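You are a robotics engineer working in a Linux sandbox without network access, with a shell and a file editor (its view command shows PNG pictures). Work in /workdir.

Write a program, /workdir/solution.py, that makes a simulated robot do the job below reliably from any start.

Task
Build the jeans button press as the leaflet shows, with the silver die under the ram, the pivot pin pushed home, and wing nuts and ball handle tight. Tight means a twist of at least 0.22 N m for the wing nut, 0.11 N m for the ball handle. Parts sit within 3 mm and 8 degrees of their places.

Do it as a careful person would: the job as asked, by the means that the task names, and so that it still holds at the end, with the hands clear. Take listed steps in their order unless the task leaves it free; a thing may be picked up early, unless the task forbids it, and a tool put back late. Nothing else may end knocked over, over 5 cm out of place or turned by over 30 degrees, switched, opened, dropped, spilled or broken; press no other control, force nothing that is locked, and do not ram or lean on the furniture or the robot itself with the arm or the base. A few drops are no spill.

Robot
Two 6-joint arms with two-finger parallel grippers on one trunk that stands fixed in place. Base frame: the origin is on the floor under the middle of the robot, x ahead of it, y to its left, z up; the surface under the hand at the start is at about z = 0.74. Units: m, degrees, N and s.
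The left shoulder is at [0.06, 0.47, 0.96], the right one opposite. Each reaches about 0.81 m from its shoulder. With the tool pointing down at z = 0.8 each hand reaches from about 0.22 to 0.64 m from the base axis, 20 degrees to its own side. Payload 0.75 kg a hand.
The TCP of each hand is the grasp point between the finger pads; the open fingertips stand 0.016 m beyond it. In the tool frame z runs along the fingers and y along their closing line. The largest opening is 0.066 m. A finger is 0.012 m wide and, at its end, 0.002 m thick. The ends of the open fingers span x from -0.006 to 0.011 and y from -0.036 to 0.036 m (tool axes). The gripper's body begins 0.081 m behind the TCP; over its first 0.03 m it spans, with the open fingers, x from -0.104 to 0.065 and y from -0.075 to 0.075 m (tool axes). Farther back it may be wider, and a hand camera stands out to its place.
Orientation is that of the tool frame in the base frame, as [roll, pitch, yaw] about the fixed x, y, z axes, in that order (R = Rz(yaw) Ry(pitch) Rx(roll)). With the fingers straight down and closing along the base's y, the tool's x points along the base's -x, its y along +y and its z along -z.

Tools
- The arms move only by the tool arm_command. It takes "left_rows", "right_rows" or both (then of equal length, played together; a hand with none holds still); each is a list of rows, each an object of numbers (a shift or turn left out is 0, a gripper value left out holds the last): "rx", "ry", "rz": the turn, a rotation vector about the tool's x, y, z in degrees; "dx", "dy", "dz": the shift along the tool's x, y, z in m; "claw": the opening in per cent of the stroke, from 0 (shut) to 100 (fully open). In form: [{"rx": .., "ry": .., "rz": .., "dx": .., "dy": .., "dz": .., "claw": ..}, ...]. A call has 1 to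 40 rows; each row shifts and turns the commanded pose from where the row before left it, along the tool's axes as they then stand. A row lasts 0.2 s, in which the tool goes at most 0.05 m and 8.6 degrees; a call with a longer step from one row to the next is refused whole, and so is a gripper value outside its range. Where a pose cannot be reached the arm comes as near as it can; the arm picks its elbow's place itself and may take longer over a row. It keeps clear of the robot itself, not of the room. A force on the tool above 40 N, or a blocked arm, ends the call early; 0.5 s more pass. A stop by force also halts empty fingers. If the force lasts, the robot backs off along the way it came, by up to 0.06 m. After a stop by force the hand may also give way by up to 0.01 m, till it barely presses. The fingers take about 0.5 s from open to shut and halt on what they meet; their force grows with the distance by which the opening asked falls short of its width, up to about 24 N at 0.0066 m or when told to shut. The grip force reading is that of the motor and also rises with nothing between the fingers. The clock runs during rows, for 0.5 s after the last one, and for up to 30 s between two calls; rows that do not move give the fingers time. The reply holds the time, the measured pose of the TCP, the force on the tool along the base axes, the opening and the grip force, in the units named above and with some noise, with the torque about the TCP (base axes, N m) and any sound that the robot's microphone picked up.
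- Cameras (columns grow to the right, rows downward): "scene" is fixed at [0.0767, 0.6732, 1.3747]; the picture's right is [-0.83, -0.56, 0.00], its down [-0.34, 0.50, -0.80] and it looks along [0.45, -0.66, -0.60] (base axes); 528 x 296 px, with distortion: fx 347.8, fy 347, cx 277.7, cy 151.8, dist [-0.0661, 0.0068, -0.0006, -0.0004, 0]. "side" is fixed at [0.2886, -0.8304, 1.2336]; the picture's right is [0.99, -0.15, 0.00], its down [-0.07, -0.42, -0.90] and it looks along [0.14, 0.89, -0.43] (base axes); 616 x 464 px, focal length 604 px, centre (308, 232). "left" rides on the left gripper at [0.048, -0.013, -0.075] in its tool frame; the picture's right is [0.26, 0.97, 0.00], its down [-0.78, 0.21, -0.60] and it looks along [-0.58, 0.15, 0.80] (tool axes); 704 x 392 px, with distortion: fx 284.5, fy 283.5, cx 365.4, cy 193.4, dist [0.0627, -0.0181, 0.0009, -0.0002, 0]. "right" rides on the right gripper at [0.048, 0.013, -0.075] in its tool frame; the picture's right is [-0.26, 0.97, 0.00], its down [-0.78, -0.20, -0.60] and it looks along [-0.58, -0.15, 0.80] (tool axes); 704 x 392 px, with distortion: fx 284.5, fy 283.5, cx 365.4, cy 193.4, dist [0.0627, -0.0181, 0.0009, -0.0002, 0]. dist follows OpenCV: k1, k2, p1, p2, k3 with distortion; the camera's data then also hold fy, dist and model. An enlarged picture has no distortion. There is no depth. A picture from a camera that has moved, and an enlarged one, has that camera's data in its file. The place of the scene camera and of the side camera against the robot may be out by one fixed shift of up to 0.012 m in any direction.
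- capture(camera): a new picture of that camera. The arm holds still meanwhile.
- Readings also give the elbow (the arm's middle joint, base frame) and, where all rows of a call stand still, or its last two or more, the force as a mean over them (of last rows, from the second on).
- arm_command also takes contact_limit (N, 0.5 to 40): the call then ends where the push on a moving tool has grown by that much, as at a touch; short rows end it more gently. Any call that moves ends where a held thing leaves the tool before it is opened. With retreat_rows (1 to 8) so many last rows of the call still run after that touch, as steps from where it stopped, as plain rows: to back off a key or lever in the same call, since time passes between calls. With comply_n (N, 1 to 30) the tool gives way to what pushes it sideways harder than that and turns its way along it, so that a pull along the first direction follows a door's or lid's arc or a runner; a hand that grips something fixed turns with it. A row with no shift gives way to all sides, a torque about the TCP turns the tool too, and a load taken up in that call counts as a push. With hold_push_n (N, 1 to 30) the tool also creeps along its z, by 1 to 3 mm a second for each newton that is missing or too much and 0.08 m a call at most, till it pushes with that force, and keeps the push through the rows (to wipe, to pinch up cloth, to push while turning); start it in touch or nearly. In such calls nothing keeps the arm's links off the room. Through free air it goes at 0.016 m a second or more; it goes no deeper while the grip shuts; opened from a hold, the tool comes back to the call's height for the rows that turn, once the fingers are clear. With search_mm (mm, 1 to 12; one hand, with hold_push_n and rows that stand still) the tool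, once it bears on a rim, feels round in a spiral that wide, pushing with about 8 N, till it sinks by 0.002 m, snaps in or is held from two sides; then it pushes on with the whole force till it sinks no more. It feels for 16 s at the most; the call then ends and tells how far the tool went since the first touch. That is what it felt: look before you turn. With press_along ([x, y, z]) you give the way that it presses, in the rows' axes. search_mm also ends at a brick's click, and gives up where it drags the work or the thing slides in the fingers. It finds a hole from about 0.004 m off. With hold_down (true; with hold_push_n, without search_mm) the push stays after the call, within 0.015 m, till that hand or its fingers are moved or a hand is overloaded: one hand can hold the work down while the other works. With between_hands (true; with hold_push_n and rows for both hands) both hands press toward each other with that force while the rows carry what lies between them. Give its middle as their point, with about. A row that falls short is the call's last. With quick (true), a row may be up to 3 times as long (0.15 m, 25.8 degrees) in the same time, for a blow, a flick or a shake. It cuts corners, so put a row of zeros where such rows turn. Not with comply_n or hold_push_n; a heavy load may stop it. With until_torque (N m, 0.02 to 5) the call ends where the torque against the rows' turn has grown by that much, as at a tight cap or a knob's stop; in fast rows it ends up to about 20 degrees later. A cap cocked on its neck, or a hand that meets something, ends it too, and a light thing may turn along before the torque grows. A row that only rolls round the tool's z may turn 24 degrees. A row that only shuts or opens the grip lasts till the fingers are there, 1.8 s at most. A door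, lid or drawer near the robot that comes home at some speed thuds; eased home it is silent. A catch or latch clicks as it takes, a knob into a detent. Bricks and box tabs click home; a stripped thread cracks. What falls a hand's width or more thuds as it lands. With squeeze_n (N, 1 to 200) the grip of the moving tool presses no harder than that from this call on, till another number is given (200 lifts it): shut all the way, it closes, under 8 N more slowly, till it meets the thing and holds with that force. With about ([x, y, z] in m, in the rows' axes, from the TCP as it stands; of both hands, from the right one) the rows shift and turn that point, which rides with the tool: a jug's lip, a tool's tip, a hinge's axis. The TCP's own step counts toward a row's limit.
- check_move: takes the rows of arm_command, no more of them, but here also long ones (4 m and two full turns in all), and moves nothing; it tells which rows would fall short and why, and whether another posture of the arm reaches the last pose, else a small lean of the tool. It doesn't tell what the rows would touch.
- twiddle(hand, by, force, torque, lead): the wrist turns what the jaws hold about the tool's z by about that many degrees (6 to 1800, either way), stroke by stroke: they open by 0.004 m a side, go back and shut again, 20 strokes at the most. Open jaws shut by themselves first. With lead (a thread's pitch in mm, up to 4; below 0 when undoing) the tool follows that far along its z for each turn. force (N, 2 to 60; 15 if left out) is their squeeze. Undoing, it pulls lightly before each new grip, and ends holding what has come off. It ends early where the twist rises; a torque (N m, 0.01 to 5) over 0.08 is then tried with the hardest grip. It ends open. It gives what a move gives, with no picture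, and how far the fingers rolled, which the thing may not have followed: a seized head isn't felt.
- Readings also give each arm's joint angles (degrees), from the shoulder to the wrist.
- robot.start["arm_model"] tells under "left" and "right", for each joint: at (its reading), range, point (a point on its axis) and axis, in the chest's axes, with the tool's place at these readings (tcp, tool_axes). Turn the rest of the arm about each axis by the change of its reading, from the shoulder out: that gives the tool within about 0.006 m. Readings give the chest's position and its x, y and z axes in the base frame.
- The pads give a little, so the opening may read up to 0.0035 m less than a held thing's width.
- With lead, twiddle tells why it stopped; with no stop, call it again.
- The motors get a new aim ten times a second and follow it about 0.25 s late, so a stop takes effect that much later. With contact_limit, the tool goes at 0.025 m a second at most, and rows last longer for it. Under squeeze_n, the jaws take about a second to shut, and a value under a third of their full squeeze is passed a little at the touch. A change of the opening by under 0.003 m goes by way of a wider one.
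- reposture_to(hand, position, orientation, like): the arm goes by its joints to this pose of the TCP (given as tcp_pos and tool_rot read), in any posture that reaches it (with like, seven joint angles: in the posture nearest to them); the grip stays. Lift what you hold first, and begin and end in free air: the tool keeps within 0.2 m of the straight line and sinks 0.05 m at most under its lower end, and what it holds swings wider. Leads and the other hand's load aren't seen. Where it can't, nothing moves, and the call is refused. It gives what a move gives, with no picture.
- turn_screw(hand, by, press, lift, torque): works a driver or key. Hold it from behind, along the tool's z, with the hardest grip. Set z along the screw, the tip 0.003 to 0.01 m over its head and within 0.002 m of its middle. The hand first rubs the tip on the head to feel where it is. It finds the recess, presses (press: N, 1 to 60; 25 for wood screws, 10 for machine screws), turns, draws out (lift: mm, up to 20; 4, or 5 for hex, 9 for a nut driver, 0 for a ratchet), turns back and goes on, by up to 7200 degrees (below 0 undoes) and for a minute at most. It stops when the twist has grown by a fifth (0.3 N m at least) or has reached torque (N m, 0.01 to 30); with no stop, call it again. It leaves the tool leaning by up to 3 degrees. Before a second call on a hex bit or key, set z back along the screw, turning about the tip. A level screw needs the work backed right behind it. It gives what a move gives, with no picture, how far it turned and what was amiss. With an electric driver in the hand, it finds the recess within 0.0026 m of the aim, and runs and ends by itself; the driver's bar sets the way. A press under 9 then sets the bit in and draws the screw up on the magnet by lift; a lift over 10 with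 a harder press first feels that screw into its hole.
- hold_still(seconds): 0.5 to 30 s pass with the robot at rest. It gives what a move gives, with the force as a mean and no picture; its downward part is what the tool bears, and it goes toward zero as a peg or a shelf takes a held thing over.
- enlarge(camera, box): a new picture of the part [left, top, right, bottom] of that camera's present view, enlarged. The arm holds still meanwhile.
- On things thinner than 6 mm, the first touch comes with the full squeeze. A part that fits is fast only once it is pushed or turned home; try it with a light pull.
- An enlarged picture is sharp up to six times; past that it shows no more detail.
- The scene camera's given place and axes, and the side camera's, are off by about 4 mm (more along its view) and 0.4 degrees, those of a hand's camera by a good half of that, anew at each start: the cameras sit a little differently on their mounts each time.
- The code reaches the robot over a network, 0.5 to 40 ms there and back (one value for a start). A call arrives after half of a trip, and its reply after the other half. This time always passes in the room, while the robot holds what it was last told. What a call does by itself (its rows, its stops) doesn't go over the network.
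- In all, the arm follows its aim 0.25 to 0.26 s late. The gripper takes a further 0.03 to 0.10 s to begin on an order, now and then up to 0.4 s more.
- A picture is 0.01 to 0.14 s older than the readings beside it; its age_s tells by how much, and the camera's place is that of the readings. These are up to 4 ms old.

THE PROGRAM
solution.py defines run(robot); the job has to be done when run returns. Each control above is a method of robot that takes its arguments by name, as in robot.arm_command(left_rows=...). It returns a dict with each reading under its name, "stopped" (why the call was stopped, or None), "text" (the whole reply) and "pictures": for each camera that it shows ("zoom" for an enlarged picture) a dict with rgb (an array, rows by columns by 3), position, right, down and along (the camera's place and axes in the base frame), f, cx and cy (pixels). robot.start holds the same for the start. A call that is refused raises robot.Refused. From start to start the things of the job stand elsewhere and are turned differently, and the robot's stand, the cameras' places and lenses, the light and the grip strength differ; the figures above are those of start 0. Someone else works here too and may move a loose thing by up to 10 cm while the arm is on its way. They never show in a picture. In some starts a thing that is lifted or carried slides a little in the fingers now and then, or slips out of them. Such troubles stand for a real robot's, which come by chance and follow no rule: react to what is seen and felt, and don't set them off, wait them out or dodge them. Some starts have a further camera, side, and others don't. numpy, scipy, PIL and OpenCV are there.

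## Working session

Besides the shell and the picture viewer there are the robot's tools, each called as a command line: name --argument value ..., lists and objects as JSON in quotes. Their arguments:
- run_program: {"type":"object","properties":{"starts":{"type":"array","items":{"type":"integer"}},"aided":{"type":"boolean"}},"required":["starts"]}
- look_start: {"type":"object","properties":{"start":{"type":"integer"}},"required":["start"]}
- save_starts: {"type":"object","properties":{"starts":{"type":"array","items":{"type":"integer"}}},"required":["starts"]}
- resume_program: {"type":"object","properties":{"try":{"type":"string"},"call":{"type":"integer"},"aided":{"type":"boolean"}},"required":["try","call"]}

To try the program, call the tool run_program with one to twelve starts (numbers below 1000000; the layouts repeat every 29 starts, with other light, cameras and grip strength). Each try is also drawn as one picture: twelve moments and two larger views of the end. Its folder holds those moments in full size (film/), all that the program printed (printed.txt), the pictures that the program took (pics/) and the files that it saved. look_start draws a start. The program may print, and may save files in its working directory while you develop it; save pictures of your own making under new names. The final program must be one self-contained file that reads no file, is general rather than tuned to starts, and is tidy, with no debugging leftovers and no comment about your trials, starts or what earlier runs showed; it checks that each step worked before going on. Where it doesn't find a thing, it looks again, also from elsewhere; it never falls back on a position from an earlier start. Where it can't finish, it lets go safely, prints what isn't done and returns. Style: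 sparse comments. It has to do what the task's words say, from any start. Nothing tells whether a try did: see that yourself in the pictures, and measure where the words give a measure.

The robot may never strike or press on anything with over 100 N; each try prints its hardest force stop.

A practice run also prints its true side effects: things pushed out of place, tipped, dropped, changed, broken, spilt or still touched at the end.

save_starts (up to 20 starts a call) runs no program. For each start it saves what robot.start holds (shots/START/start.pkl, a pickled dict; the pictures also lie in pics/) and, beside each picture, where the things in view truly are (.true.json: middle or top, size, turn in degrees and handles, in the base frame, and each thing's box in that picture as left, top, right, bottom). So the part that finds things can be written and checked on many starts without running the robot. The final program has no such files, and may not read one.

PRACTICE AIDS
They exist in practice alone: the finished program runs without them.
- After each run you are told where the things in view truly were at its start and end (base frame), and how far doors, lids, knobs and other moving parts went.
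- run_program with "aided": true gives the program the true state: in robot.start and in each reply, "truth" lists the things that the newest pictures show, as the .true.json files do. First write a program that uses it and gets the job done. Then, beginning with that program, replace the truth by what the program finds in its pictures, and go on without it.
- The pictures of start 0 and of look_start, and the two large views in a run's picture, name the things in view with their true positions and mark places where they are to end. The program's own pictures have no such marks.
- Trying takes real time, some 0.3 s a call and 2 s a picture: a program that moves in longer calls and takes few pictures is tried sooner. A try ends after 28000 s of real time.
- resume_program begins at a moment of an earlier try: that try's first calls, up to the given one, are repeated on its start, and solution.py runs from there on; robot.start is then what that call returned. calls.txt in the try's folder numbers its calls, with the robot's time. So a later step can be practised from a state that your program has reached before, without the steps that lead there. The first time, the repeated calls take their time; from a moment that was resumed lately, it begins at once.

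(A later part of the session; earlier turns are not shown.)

View /workdir/tmp/ov.png

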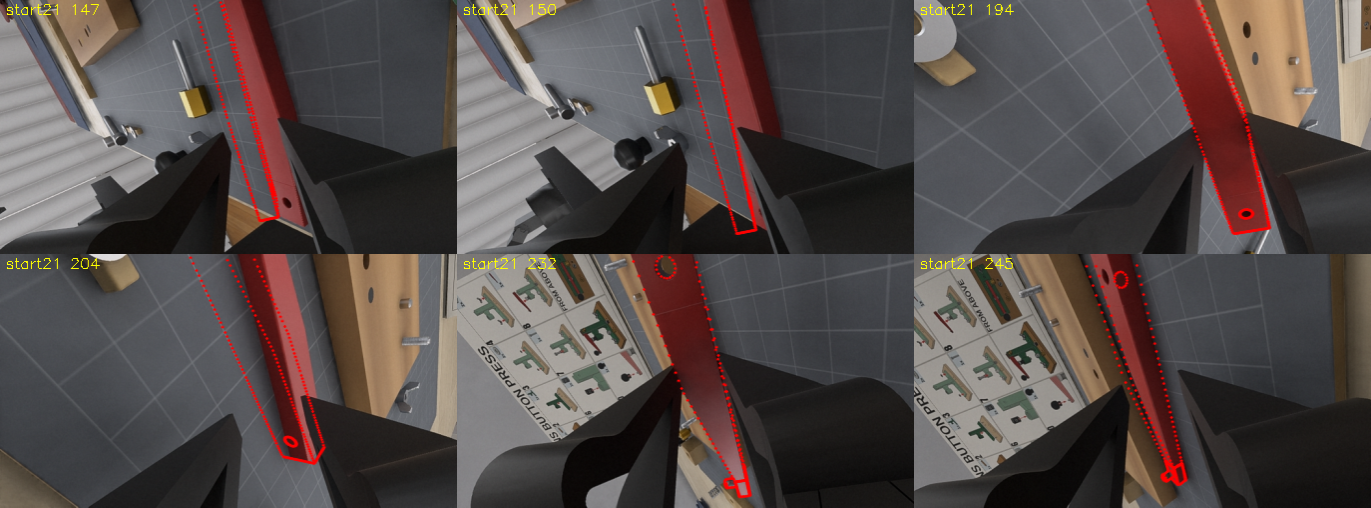

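```bash
cd /workdir; wc -l src/*.py; grep -n "tipping\|def verify\|def release\|def shift\|def fetch\|def stage" src/*.py
```

```text
   400 src/arm.py
   165 src/cam.py
   101 src/devlog.py
   323 src/find.py
    82 src/fit.py
  1136 src/job.py
   135 src/kin.py
   476 src/plan.py
     5 src/run.py
   258 src/scene.py
   152 src/shapes.py
  3233 total
src/arm.py:169:    def shift(self, x, y):
src/job.py:271:    def verify(self, arm, part):
src/job.py:638:    def release(self, arm, tipping=False):
src/job.py:639:        """Lets go; with tipping, the upper finger first draws a part that stands on its edge over toward the hand."""
src/job.py:645:        if tipping:
src/job.py:671:    def shift(self, part, pick, put):
src/job.py:678:    def fetch(self, part):
src/job.py:714:    def stage(self):
src/kin.py:58:def shifted(T, d):
```

```bash
cd /workdir; cat src/job.py | sed -n 1,520p
```

```text
PARK = (0.24, 0.52, 1.05)
# Where each hand looks to take in its side of the board: ahead of the base and outward from it, and the picture's spin.
SURVEY = ((-0.18, 0.34, 0), (-0.05, 0.38, 0), (0.1, 0.33, 0), (0.1, 0.07, 0), (-0.16, 0.04, 0), (-0.08, 0.12, 100), (-0.02, 0.2, -110))
HALVES = ((0.03, 0, 0.53, 0.5), (0.47, 0, 0.97, 0.5))
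TIGHT = {'wing nut': 0.22, 'ball': 0.11}
LOOSE = ('wing nut', 'lever', 'pin', 'ball')
PITCH, JOINT_DRAG = 0.001, 0.08


class Seat:
    """Where a part belongs on its target (mm), how deep it goes past the rim, and how far off it still finds its way in."""

    def __init__(self, kind, target, place, depth, capture, short=0.0, lead=(0, 0, 0), R=None):
        self.kind, self.target, self.local = kind, target, at(np.eye(4), *place, R)
        self.depth, self.capture, self.short, self.lead = depth / 1000, capture / 1000, short / 1000, np.divide(lead, 1000)
        self.twist = {'frame': 0.4, 'lever': 1.0, 'pin': 2.0}.get(kind, 6) * DEG
        self.slant = {'frame': 1.0, 'ram': 1.2, 'lever': 1.5}.get(kind, 2.5) * DEG

    @property
    def P(self):
        return self.target.T @ self.local

    @property
    def due(self):
        """Where the part will sit once its target is built in."""
        return self.target.seat.due @ self.local if self.target.seat and not self.target.built else self.P

    @property
    def way(self):
        return -self.P[:3, 2]

    def judge(self, under, stance, space):
        """What it costs that the camera cannot see the target, which lies at under, or that a threaded part cannot be turned far."""
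        rim, view = apply(stance.P, self.lead + UP * (self.depth - self.short + 0.001)), space.arm.outlook(stance.lifted)
        cost = 0.0
        if self.kind == 'frame' or self.target is space.scene.frame:
            screens = [(fingers(round(stance.hold.width * 1000)), stance.lifted, 0), (SHAPES[self.kind], stance.lifted @ stance.hold.G, 0)]
            count = len(edge_points(view, self.target.shape, under, screens, 500)[0])
            cost += 0.15 * max(60 - count, 0) if self.kind == 'frame' else 0.07 * max(80 - count, 0) + (not view.inside(view.project(rim)))
        elif self.target is space.scene.base:
            cost += 1.5 * space.scene.hidden(rim, view.T[:3, 3])
        if self.kind in TIGHT:
            short = 12 - len(arc(space, stance.T, stance.q, stance.P, stance.opening, 12))
            cost += 0.3 * short + 0.5 * max(short - 6, 0)
        return cost

    def station(self):
        P, spins = self.due, 1 if SPINS.get(self.kind) == 1 else 24
        out = P[:3, 2]
        judge = functools.partial(self.judge, P @ inv(self.local))
        return Station(shifted(P, out * self.short), out * (self.depth - self.short + 0.012), spins, 0.003, seat=judge)


class Mover:
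    """Moves the two arms about the scene, one at a time."""

    def __init__(self, robot):
        self.robot, self.scene = robot, Scene()
        self.arms = [Arm(robot, side) for side in ('left', 'right')]
        self.attempt, self.scans, self.dice = 0, -1, np.random.default_rng(0)
        base, frame, lever = self.scene.base, self.scene.frame, self.scene.lever
        seats = ([Seat('frame', base, (5, 13, 20), 19, 1.3)]
                 + [Seat('washer', base, (x, 13, 29.9), 9.1, 1.6, 5.5) for x in (-80, 90)]
                 + [Seat('wing nut', base, (x, 13, 31.9), 7.1, 1.4, 5.5) for x in (-80, 90)]
                 + [Seat('silver die', frame, (-30, 0, 0.5), 9.4, 1.2), Seat('brass die', base, (-45, -35, 10.6), 9.4, 1.2),
                    Seat('black die', base, (15, -35, 10.6), 9.4, 1.2), Seat('spring', frame, (-30.2, 0, 109), 6, 1.8),
                    Seat('ram', frame, (-30.2, 0, 62), 73, 1.8), Seat('lever', frame, (-40.2, 0, 148.2), 21.8, 0.9, lead=(68, 0, 0)),
                    Seat('pin', frame, (28, 17.6, 158.2), 31, 1.4, 6, R=rot([math.pi / 2, 0, 0])),
                    Seat('ball', lever, (-72, 0, 7.7), 8.3, 1.4, 6.7)])
        for part, seat in zip(self.scene.parts, seats):
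            part.seat = seat

    def space(self, arm, *but):
        return Space(self.scene, arm, self.scene.points(*but))

    def go(self, arm, q, **options):
        part, G = arm.held or (None, None)
        space = self.space(arm, part)
        if not arm.in_step:
            arm.resync()
        if arm.heavy:
            goals = [q] + [arm.turned_to(q[:3] + np.radians([0, k, -2 * k]), arm.fk(q)[:3, :3], q) for k in (1, 2, 3)]
            paths = (space.carry(arm.q, goal, arm.hold, G, toil) for toil in (0.97, 1.1) for goal in goals if goal is not None)
            path, options = next(filter(None, paths), None), {'rest': True}
        else:
            path = q is not None and space.route(arm.q, q, arm.width, part and (part.shape, G))
        if not path:
            stash(noway=(arm.side, arm.q, q, arm.width, part and (part.kind, G)), errors=arm.errors, parts=[(p.kind, p.T) for p in self.scene.things(part)])
            raise Setback('no free way')
        note('go', arm.side, len(path), np.degrees(q))
        arm.parked = False
        arm.drive(path, pace=0.025 if part else 0.04, corners=len(path) < 12, **options)
        if np.abs(arm.q - path[-1]).max() > 8 * DEG:
            raise Setback('the arm did not get there')

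    def parking(self, arm):
        return arm.ik(pose(tool_axes(0.3 * arm.sign, 0), np.multiply(PARK, (1, arm.sign, 1))))

    def use(self, arm):
        """Parks every other arm."""
        for other in self.arms:
            if other is not arm and not other.parked:
                self.go(other, self.parking(other))
                other.parked = True

    def widest(self, arm, poses, least, *but):
        """The widest useful opening that is free at these poses."""
        space = self.space(arm, *but)
        need = min([0.004] + [space.gap(T, least) - 0.0003 for T in poses])
        for opening in np.minimum(least + np.array([0.014, 0.009, 0.004]), STROKE):
            if min(space.gap(T, opening) for T in poses) > need:
                return opening
        return least

    def reach(self, arm, T, entry):
        """Brings the fingers along their own line to T."""
        for back, pace in ((entry - 0.014, 0.012), (0.014, 0.008), (0.002, 0.005)):
            arm.slide(shifted(T, -T[:3, 2] * back), pace=pace)
            if back > 0.01 and not arm.settle(shifted(T, -T[:3, 2] * back), 0.0035 if back > 0.015 else 0.002):
                break
        else:
            arm.settle(T)
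        if np.linalg.norm(arm.miss(T, TIP)[0]) > 0.0035:
            raise Setback('something is in the way')

    def withdraw(self, arm, distance=0.04):
        """Draws the fingers back along their own line, or else upward."""
        T = arm.tool
        for way, share in itertools.product((-T[:3, 2], unit(UP - T[:3, 2]), UP), (1, 0.6)):
            path = arm.line(shifted(T, way * distance * share))
            if path:
                return arm.drive(path, pace=0.012)
        arm.drive([arm.q - (0, distance / 0.5, 0, 0, 0, 0)], pace=0.012)


class Lookout(Mover):
    """Finds things and measures where they are."""

    def survey(self):
        """Calibrates both arms over the board, and finds the base and all the parts."""
        scene, shift = self.scene, self.wander()
        for arm in self.arms:
            arm.resync()
            arm.drive([self.parking(arm)], opening=STROKE)
            arm.parked = True
        pictures = [*self.robot.start['pictures'].values(), self.robot.capture(camera='scene')['pictures']['scene']]
        scene.base.T = spot_base([View(picture) for picture in pictures])
        scene.board.T = scene.holders.T = pose(None, scene.base.T[:3, 3])
        views, bases = [], []
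        for arm in self.arms:
            own = self.scan(arm, shift)
            arm.calibrate(own)
            bases.append(find_base([arm.locate(view) for view in own if view.dist.any()]))
            views += own
        arm.shift(*np.round((bases[0] - bases[1])[:2, 3] / GRID) * GRID)
        views = [view.arm.locate(view) for view in views]
        scene.base.T = bases[0]
        scene.board.T = scene.holders.T = find_board([view for view in views if view.dist.any()], bases[0][:3, 3])
        self.seek(scene.parts, views)
        for one, other in (scene.parts[1:3], scene.parts[3:5]):
            if one.T is None or other.T is not None and (one.centre - other.centre) @ scene.base.T[:3, 0] > 0:
                one.T, other.T = other.T, one.T

    def wander(self):
        """A new shift for the places from which the board is scanned."""
        self.scans += 1
        return min(self.scans, 1) * 0.05 * rot_z(2.4 * self.scans)[:, 1]

    def scan(self, arm, shift):
        """Pictures of this arm's side of the board."""
        self.use(arm)
        views, space = [], self.space(arm)
        for x, y, spin in SURVEY:
            point = self.scene.board.T[:3, 3] + shift + (x, y * arm.sign, 0)
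            for slant, yaw, distance in itertools.product((12, 20, 28, 36, 44), (0, 15, 30), (0.31, 0.35, 0.39)):
                T = arm.facing(point, distance, -yaw * DEG * arm.sign, slant * DEG, spin * DEG * arm.sign)
                q = arm.ik(T, reach=0.58)
                if q is not None and T[2, 3] > 0.97 and T[0, 3] > 0.18 and min(space.gap(T, STROKE), space.forearm(q)) > 0.012:
                    self.go(arm, q, rest=True, opening=STROKE)
                    whole = arm.look()
                    views += [whole] + [arm.enlarged(np.multiply(box, (whole.w, whole.h) * 2)) for box in HALVES]
                    break
        return views

    def viewers(self, point, count):
        """Brings one arm after another to see the point, each time from a new side."""
        options, rays = [], []
        for arm, slant, yaw, distance, spin in itertools.product(self.arms, (15, 30, 42, 55), range(0, 360, 30), (0.25, 0.32), (0, 90, -90)):
            T = arm.facing(point, distance, yaw * DEG, slant * DEG, spin * DEG)
            if T[2, 3] > 0.9 and T[0, 3] > 0.2 and T[1, 3] * arm.sign > -0.25:
                cost = float(strain(arm, T)) + abs(slant - 35) / 40 + 5 * distance + self.dice.random() * min(0.5 * self.attempt, 1.5)
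                options.append((cost, arm, T, unit(arm.eye(T)[:3, 3] - point)))
        spaces = {arm: self.space(arm) for arm in self.arms}
        for _ in range(count):
            options.sort(key=lambda option: option[0] + 0.3 * option[1].parked + sum(12 * max(option[3] @ ray - 0.7, 0) for ray in rays))
            for cost, arm, T, ray in options:
                q = arm.solve(T)[0]
                if cost < 6 and min(spaces[arm].gap(T, STROKE), spaces[arm].forearm(q)) > 0.015 and not self.scene.hidden(point + ray * 0.035, point + ray * 0.25):
                    rays.append(ray)
                    self.use(arm)
                    self.go(arm, q, rest=True, opening=STROKE)
                    yield arm
                    break

    def seek(self, wanted, views=()):
        """Finds parts that are missing or in doubt: in the pictures at hand, by a closer look, then all over the board."""
        scene, views, seen, spots = self.scene, list(views), [], []
        for turn in range(5):
            doubtful = [part for part in scene.parts if part.doubtful and all(math.dist(part.centre[:2], other[:2]) > 0.04 for other in seen)]
            places, fresh = [part.centre for part in doubtful] + spots, len(views)
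            if doubtful and not turn:
                self.use(None)
            for part in doubtful:
                part.T, part.doubtful = None, False
            missing = [part for part in scene.parts if part.T is None]
            if not any(part in wanted or part in doubtful for part in missing):
                break
            for place in places:
                if all(math.dist(place[:2], other[:2]) > 0.04 for other in seen):
                    seen.append(np.r_[place[:2], scene.support(place) + 0.01])
                    for arm in self.viewers(seen[-1], 2):
                        views += filter(None, (arm.look(), arm.zoom(seen[-1:], 0.1)))
            if len(views) == fresh and (turn or not views):
                shift = self.wander()
                views += [view for arm in self.arms for view in self.scan(arm, shift)]
            for part in missing:
                if part.kind in TINTS:
                    part.T = find_tinted(scene, views, part)
            spots = Search(scene, [view for view in views if not view.dist.any()]).find([part for part in missing if part.kind not in TINTS])
            note('seek', turn, len(views), 'missing', [p.kind for p in scene.parts if p.T is None], 'doubtful', [p.kind for p in scene.parts if p.doubtful], len(spots))
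        for part in scene.parts:
            part.doubtful = False

    def press_shape(self):
        """The parts of the press that have no play, as one shape in the base's axes; and those parts."""
        base = self.scene.base
        fixed = [base] + [part for part in self.scene.parts if part.built and part.kind not in LOOSE]
        return joined([(part.shape, inv(base.T) @ part.T) for part in fixed]), fixed

    def seek_press(self):
        """Finds the press anew after it has been moved."""
        base, shape = self.scene.base, self.press_shape()[0]
        T = find_press([arm.look() for arm in self.viewers(base.centre + UP * 0.01, 3)], shape, matched(pose(None, (*base.T[:2, 3], BOARD_Z)), base.T))
        self.scene.move(base, T)
        base.doubtful = False

    def blockers(self, part, eye, T):
        found, ray = [], apply(T, part.shape.middle) - eye
        for other in self.scene.things(part):
            share = np.clip((other.centre - eye) @ ray / (ray @ ray), 0, 1)
            if np.linalg.norm(other.centre - eye - share * ray) < other.shape.radius + part.shape.radius:
                found.append((other.shape, other.T, -0.0002))
        return found

    def refit(self, arm, part, prior, reach, starts=(), enough=0.6):
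        """Fits a part in a new close picture, from its last pose and if need be from others; returns as fit_shape does."""
        view = arm.zoom(apply(part.T, part.shape.corners), 0.012)
        if view is None:
            return part.T, 0.0, 0
        blockers = self.blockers(part, view.T[:3, 3], part.T)
        fits = [fit_shape([view], part.shape, part.T, prior, reach, blockers)]
        if fits[0][1] < enough:
            fits += [fit_shape([view], part.shape, T, prior, reach, blockers) for T in starts]
        T, share, count = max(fits, key=lambda fit: fit[1] * fit[2] / (fit[2] + 15))
        note('  fit', part.kind, (apply(T, part.shape.middle) - part.centre) * 1e3, np.degrees(rotvec(T[:3, :3] @ part.T[:3, :3].T)), share, count, len(fits))
        stash(kind=part.kind, T0=part.T, T=T, views=[(view.T, view.n)])
        return T, share, count

    def verify(self, arm, part):
        """Measures a loose part from near by, and tells whether it is still there."""
        starts = [shifted(part.T, rot_z(k * math.pi / 3)[:, 0] * 0.007) for k in range(6)]
        T, share, _ = self.refit(arm, part, play(part.kind, part.T, 3), 0.005, starts, 0.52)
        part.doubtful = share < (0.37 if part.kind == 'wing nut' else 0.45)
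        if not part.doubtful:
            part.T = T
        return not part.doubtful

    def gauge(self, arm):
        """Measures how the part sits in the fingers."""
        part, G = arm.held
        centre = apply(inv(G) @ arm.hold.G, arm.hold.centre)
        view = arm.zoom(apply(arm.tool @ G, part.shape.corners), 0.008)
        if view is None or arm.width < arm.hold.width - 0.006:
            raise Setback('the %s has slipped' % part.kind)
        due, axes = view.tool @ G, view.tool[:3, :3]
        blockers, prior = self.blockers(part, view.T[:3, 3], due), leeway((1, 0.3, 0.7), (1, 1.5, 1), axes)
        if len(edge_points(view, part.shape, due, blockers, 260)[0]) < 0.7 * len(edge_points(view, part.shape, due, (), 260)[0]):
            note('  gauge: hidden')
            return

        def tried(pivot, x, z, spin=0):
            start = shifted(turned(due @ pose(rot_z(spin * DEG)), apply(due, centre), axes[:, 1] * pivot * DEG), axes @ (x, 0, z) / 1000)
            T, share, _ = fit_shape([view], part.shape, start, prior, 0.003, blockers, pivot=centre)
            return share - 0.008 * abs(pivot) ** 0.8 - 0.012 * math.hypot(x, z) ** 0.6, share, T

        pivots, spins = (0,) if part.kind == 'lever' else (0, -8, 8), range(0, 60, 6) if part.kind == 'pin' else (0,)
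        fits = [tried(pivot, 0, 0, spin) for pivot in pivots for spin in spins]
        if max(fit[1] for fit in fits) < 0.6:
            down = unit(-axes[2, ::2])
            fits += [tried(pivot, *down * far) for pivot in (0, -9, 9, -18, 18) for far in range(0, 33 if part.shape.radius > 0.04 else 13, 4)]
        if max(fit[1] for fit in fits) < 0.6:
            fits += [tried(*start) for start in itertools.product(range(-36, 37, 9), (-5, 0, 5), (-5, 0, 5, 10))]
        _, share, T = max(fits, key=lambda fit: fit[0])
        note('  gauge', part.kind, (apply(T, centre) - apply(due, centre)) @ axes * 1e3, np.degrees(rotvec(T[:3, :3] @ due[:3, :3].T)) @ axes, share, len(fits))
        stash(kind=part.kind, T0=due, T=T, views=[(view.T, view.n)])
        if share < 0.35:
            raise Setback('the %s cannot be made out in the fingers' % part.kind)
        part.T, arm.held = T, (part, inv(view.tool) @ T)

    def aim(self, arm, target, point):
        """Measures where the press, and the target on it, lie as this arm sees them near that point; tells whether it saw the target well."""
        scene, base = self.scene, self.scene.base
        views = [view for view in (arm.look(), arm.zoom([point], 0.03)) if view]
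        scene.move(base, matched(pose(None, (*base.T[:2, 3], BOARD_Z)), base.T))
        if scene.frame.built:
            scene.move(scene.frame, scene.frame.seat.P)
        built, pivot = [base] + [part for part in scene.parts if part.built], apply(inv(base.T), point)
        shape, fixed = self.press_shape()
        blockers = [(arm.held[0].shape, views[0].tool @ arm.held[1], 0.0005)] if arm.held else []
        blockers += [(part.shape, part.T, 0.001) for part in built if part not in fixed]

        def tried(x, y, yaw):
            T = turned(at(base.T, x, y, 0), point, UP * yaw * DEG)
            T = fit_shape(views[:1], shape, T, leeway((4, 4, 1.2), (0.3, 0.3, 2)), 0.007, blockers, 500, pivot)[0]
            return fit_shape(views, shape, T, leeway((1, 1, 0.7), (0.2, 0.2, 1)), 0.0015, blockers, 500, pivot)

        fits = [tried(0, 0, 0)]
        if fits[0][1] < 0.6 and fits[0][2] >= 60:
            fits += [tried(*start) for start in ((9, 0, 0), (-9, 0, 0), (0, 9, 0), (0, -9, 0), (0, 0, 4), (0, 0, -4))]
        if max(fit[1] for fit in fits) < 0.42 and fits[0][2] >= 200:
            fits += [tried(*rot_z(k * math.pi / 4)[:2, 0] * far, yaw) for k in range(8) for far in (16, 26) for yaw in (-5, 5)]
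        T, share, count = max(fits, key=lambda fit: fit[1] * fit[2] / (fit[2] + 30))
        note('  aim', (apply(T, pivot) - point) * 1e3, np.degrees(rotvec(T[:3, :3] @ base.T[:3, :3].T)), share, count, len(fits))
        if count >= 60 and share > 0.4:
            scene.move(base, T)
        elif count >= 200:
            base.doubtful = True
            raise Setback('the press is not where it was')
        blockers = blockers[:bool(arm.held)] + [(part.shape, part.T, -0.0002 if part in fixed else 0.001) for part in built if part is not target]
        pivot = apply(inv(target.T), apply(base.T, pivot))
        if target is scene.lever:
            T, share, count = self.fit_lever(views, blockers, pivot)
        else:
            T, share, count = fit_shape(views, target.shape, target.T, leeway(0.4, (0.15, 0.15, 0.4)), 0.001, blockers, 500, pivot)
        note('  aim', target.kind, (apply(T, pivot) - apply(target.T, pivot)) * 1e3, np.degrees(rotvec(T[:3, :3] @ target.T[:3, :3].T)), share, count)
        stash(kind=target.kind, T0=target.T, T=T, views=[(v.T, v.n) for v in views])
        if share > 0.4:
            scene.move(target, T)
        return share > 0.5

    def fit_lever(self, views, blockers, pivot):
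        """The lever's pose in the fork, where it has some play."""
        seat, fits = self.scene.lever.seat, []
        prior, hole = leeway((2.5, 4, 1.2), (1, 1, 1.5), seat.P[:3, :3]), apply(seat.P, seat.lead + UP * 0.01)
        for yaw, along in itertools.product((0, -1.5, 1.5, -3, 3), (0, -3, 3) if self.scene.pin.built else (0, -3, 3, -6, 6)):
            start = turned(at(seat.P, along, 0, 0), hole, UP * yaw * DEG)
            fits.append(fit_shape(views, SHAPES['lever'], start, prior, 0.003, blockers, 400, pivot, seat.P))
        return max(fits, key=lambda fit: fit[1])

    def confirm(self, arm, part):
        """Makes sure by sight that the part sits where it was put on its seat."""
        seat, local = part.seat, inv(part.seat.P) @ part.T
        starts = [(0, 0, 0, rot_z(spin * DEG)) for spin in range(20, 180, 20) if part.kind == 'wing nut'] + [(0, 0, 5)]
        for k, arm in enumerate(itertools.chain([arm, arm], self.viewers(part.centre, 2))):
            if k:
                self.aim(arm, seat.target, part.centre)
            part.T = seat.P @ local
            T, share, count = self.refit(arm, part, leeway(1.5, (1, 1, 4)), 0.003, [at(part.T, *start) for start in starts], 0.5)
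            if count >= 45 and share > 0.45:
                off, part.T = np.linalg.norm(apply(T, part.shape.middle) - part.centre), T
                if off < 0.0035:
                    return
                if k > 1:
                    raise Setback('the %s is not quite in its place' % part.kind)
        part.doubtful = True
        raise Setback('the %s is not in its place' % part.kind)


class Handler(Lookout):
    """Picks parts up, and puts them down or in."""

    def pick(self, part, stance):
        hold, arm = stance.hold, stance.hold.arm
        part.failed.append(hold)
        self.use(arm)
        self.go(arm, stance.q_entry)
        arm.jaws(self.widest(arm, [between(stance.T, stance.entry, k / 2) for k in range(3)], stance.opening, part))
        before = part.T
        if not self.verify(arm, part):
            part.failed.pop()
            self.scene.doubt(part)
            raise Setback('the %s is not where it was' % part.kind)
        if part.kind not in SPINS:
            part.T = matched(part.T, before)
        P, part.doubtful = part.T @ inv(before) @ stance.P, True
        T = P @ inv(hold.G)
        self.reach(arm, T, hold.entry)
        if hold.grip[3] < 1:
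            arm.slide(shifted(T, -UP * 0.003), pace=0.003, free=False)
        arm.resync()
        arm.jaws(0, 10 if part.kind == 'washer' else 200)
        note('  width', arm.width * 1e3, 'of', hold.width * 1e3, 'off', apply(inv(T), arm.tool[:3, 3]) * 1e3)
        if not hold.width - 0.005 < arm.width < hold.width + 0.003:
            raise Setback('missed the ' + part.kind)
        lying = part.T if part.kind == 'lever' else matched(part.T, P)
        slip = apply(inv(arm.tool) @ lying, hold.centre) - apply(hold.G, hold.centre)
        arm.held, arm.hold, arm.stance = (part, shifted(hold.G, slip * (1, 0, 1))), hold, stance
        self.lift(arm, stance.rise)
        self.gauge(arm)

    def lift(self, arm, rise):
        if arm.heavy:
            path = [arm.turned_to(arm.q[:3] - (0, 0, share * rise[2] / Chain.FORE), arm.tool[:3, :3], arm.q) for share in (0.2, 0.4, 0.6, 0.8, 1)]
            arm.drive([q for q in path if q is not None] or [arm.q], free=False)
        else:
            arm.slide(shifted(arm.tool, rise), pace=0.008)

    def hover(self, arm, T, way):
        """Brings the tool to a little before T, so that it comes on from there."""
        gap = (T[:3, 3] - arm.tool[:3, 3]) @ way
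        if arm.heavy:
            return self.lift(arm, UP * (0.013 - gap)) if gap < 0.008 else None
        if gap < 0.011:
            arm.slide(shifted(arm.tool, way * (gap - 0.016)), pace=0.006)
        arm.slide(shifted(T, -way * (0.009 if abs(way[2]) > 0.5 else 0.006)), pace=0.004)

    def probe(self, arm, seat, P):
        """Feeds the held part toward P, its pose at the rim; returns whether it went in, and where it met the rim."""
        way, G = seat.way, arm.held[1]
        T, point = P @ inv(G), apply(G, seat.lead)
        self.hover(arm, T, way)
        side = np.linalg.svd([way])[2][1:]
        stalls, fixes, met = 0, 0, None
        trace = []
        for _ in range(60):
            shift, turn = arm.miss(T, point)
            swing = arm.levers(point)[:3, 1]
            swung = unit(swing) @ way > 0.8
            line = unit(swing) if swung else way
            gap = shift @ way
            aside = shift - line * gap / (line @ way)
            trace.append('%.1f/%.1f' % (np.linalg.norm(aside) * 1e3, gap * 1e3))
            if stalls < 3 and (gap > -0.001 or met is None):
                met = way * gap - shift
            if gap < -0.0025 or stalls > (5 if seat.kind in TIGHT and gap < -0.0004 else 8):
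                break
            askew = abs(turn[2]) > seat.twist or np.linalg.norm(turn[:2]) > seat.slant
            care = weights(0.3, 0.5 * seat.slant / DEG, line, 2.5, 0.6 * seat.twist / DEG)
            if gap > 0.0015 and fixes < 14 and (askew or np.linalg.norm(aside) > 0.0006 + 0.1 * max(gap - 0.004, 0)):
                arm.nudge(aside + line * min(gap - 0.004, 0), turn, point, care)
                fixes += 1
                trace[-1] += 'T'
                continue
            push = np.eye(6)[1] * 0.0018 / np.linalg.norm(swing)
            if stalls > 2:
                sway = 0.002 * np.array([math.cos(2.4 * stalls), math.sin(2.4 * stalls)]) @ side + shift - way * gap
                J = arm.levers(point)[:3] * (1, not swung, not swung, 1, 1, 0)
                arm.step(J.T @ np.linalg.solve(J @ J.T + 1e-3 * np.eye(3), sway + way * 0.0018 * (not swung)) + push * swung, False)
                trace[-1] += 'W'
            elif swung:
                arm.step(push, gap > 0.003, 0.7)
            else:
                care = weights(0.4, 0.6 * seat.slant / DEG, way, 0.7, 0.6 * seat.twist / DEG)
                arm.nudge(aside * (gap > 0) + way * 0.0025, turn * (gap > 0), point, care, gap > 0.003)
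            gain = gap - arm.miss(T, point)[0] @ way
            stalls = stalls + 1 if stalls > 2 or (gap < 0.0025 and gain < 0.0004) else 0
        note('  probe', ' '.join(trace), 'met', met * 1e3, 'turn', np.degrees(turn))
        low, high = {'wing nut': (-0.0048, 0.0018), 'ball': (-0.009, 0.0018)}.get(seat.kind, (-1, -0.0025))
        return low < gap < high, met

    def lower(self, arm, P):
        """Lowers the frame toward P, its pose at the tips of the studs; returns as probe does.

        The shoulder cannot lift it out there. So the wrist is set first, for the place to which one joint alone then swings it.
        """
        G = arm.held[1]
        T, point, holes = P @ inv(G), G[:3, 3], apply(G, [(-0.085, 0, 0), (0.085, 0, 0)])
        fall = 1 if arm.fitted(T, point, [0, 1, 2, 3, 4, 5])[1] > arm.q[1] + 0.8 * DEG else 2
        q = arm.fitted(T, point, sorted({0, fall, 2, 3, 4, 5}))
        if angle_between(arm.fk(q), T) > 3.5 * DEG:
            raise Setback('the frame cannot be held level over the studs')
        q[fall] = arm.q[1] if fall == 1 else q[2] - 2 * DEG
        arm.drive([q], pace=0.006, free=False, rest=True)
        stalls, fixes, begun, met = 0, 0, False, np.zeros(3)
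        trace = []
        for _ in range(60):
            q = arm.fitted(T, point, [fall, 3, 4, 5])
            trim = (q - arm.q) * (0, 0, 0, 1, 1, 1)
            aside = (apply(arm.fk(q - trim), holes) - apply(arm.fk(q), holes)) * (1, 1, 0)
            gaps = (apply(arm.tool, holes) - apply(T, holes))[:, 2]
            trace.append('%.1f/%.1f' % (np.linalg.norm(aside, axis=1).max() * 1e3, gaps.mean() * 1e3))
            if gaps.min() > -0.001 and stalls < 3:
                met = aside.mean(0)
            if gaps.max() < -0.003 or stalls > (9 if gaps.min() > 0.003 else 6 if fall == 1 else 3):
                break
            if gaps.min() > 0.0015 and fixes < (14 if begun else 8) and np.linalg.norm(aside, axis=1).max() > (0.0009 if begun else 0.0005):
                arm.ease(0.55 * trim, fall)
                fixes += 1
                trace[-1] += 'T'
                continue
            push = np.clip(0.35 * gaps.min(), 0.0018, 0.007) / -arm.levers(point)[2, fall]
            arm.step(np.eye(6)[fall] * push, gaps.min() > 0.003 and stalls < 4, 0.75 if fall == 1 else 0.5)
            gain = gaps.mean() - (apply(arm.tool, point) - apply(T, point))[2]
            stalls, begun = stalls + 1 if gain < 0.0006 else 0, True
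        note('  lower', fall, ' '.join(trace), 'met', met * 1e3, 'gaps', gaps * 1e3, 'turn', np.degrees(arm.miss(T, point)[1]))
        return gaps.max() < -0.003, met

    def peek(self, arm, ball):
        """Holds the ball aside, so that the camera sees the end of the lever."""
        seat, G, frame, space = ball.seat, arm.held[1], self.scene.frame, self.space(arm, ball)
        marks = apply(seat.P, [(x, y, 0) for x in (-0.01, 0.01) for y in (-0.006, 0.006)] + [UP * seat.depth])
        over = shifted(matched(seat.P, arm.tool @ G), UP * (seat.depth + 0.016)) @ inv(G)
        for far, yaw in itertools.product((0.012, 0.022, 0.032, 0.045, 0.06), range(0, 360, 30)):
            T = shifted(over, rot_z(yaw * DEG)[:, 0] * far)
            view, screens = arm.outlook(T), ((ball.shape, T @ G), (fingers(32), T), (frame.shape, frame.T))
            if view.inside(view.project(marks), 25).all() and not any(
                    shape.hides(apply(inv(U), marks), apply(inv(U), view.T[:3, 3]), 0.003).any() for shape, U in screens):
                path = space.gap(T, arm.width, (ball.shape, G)) > 0.006 and arm.line(T)
```

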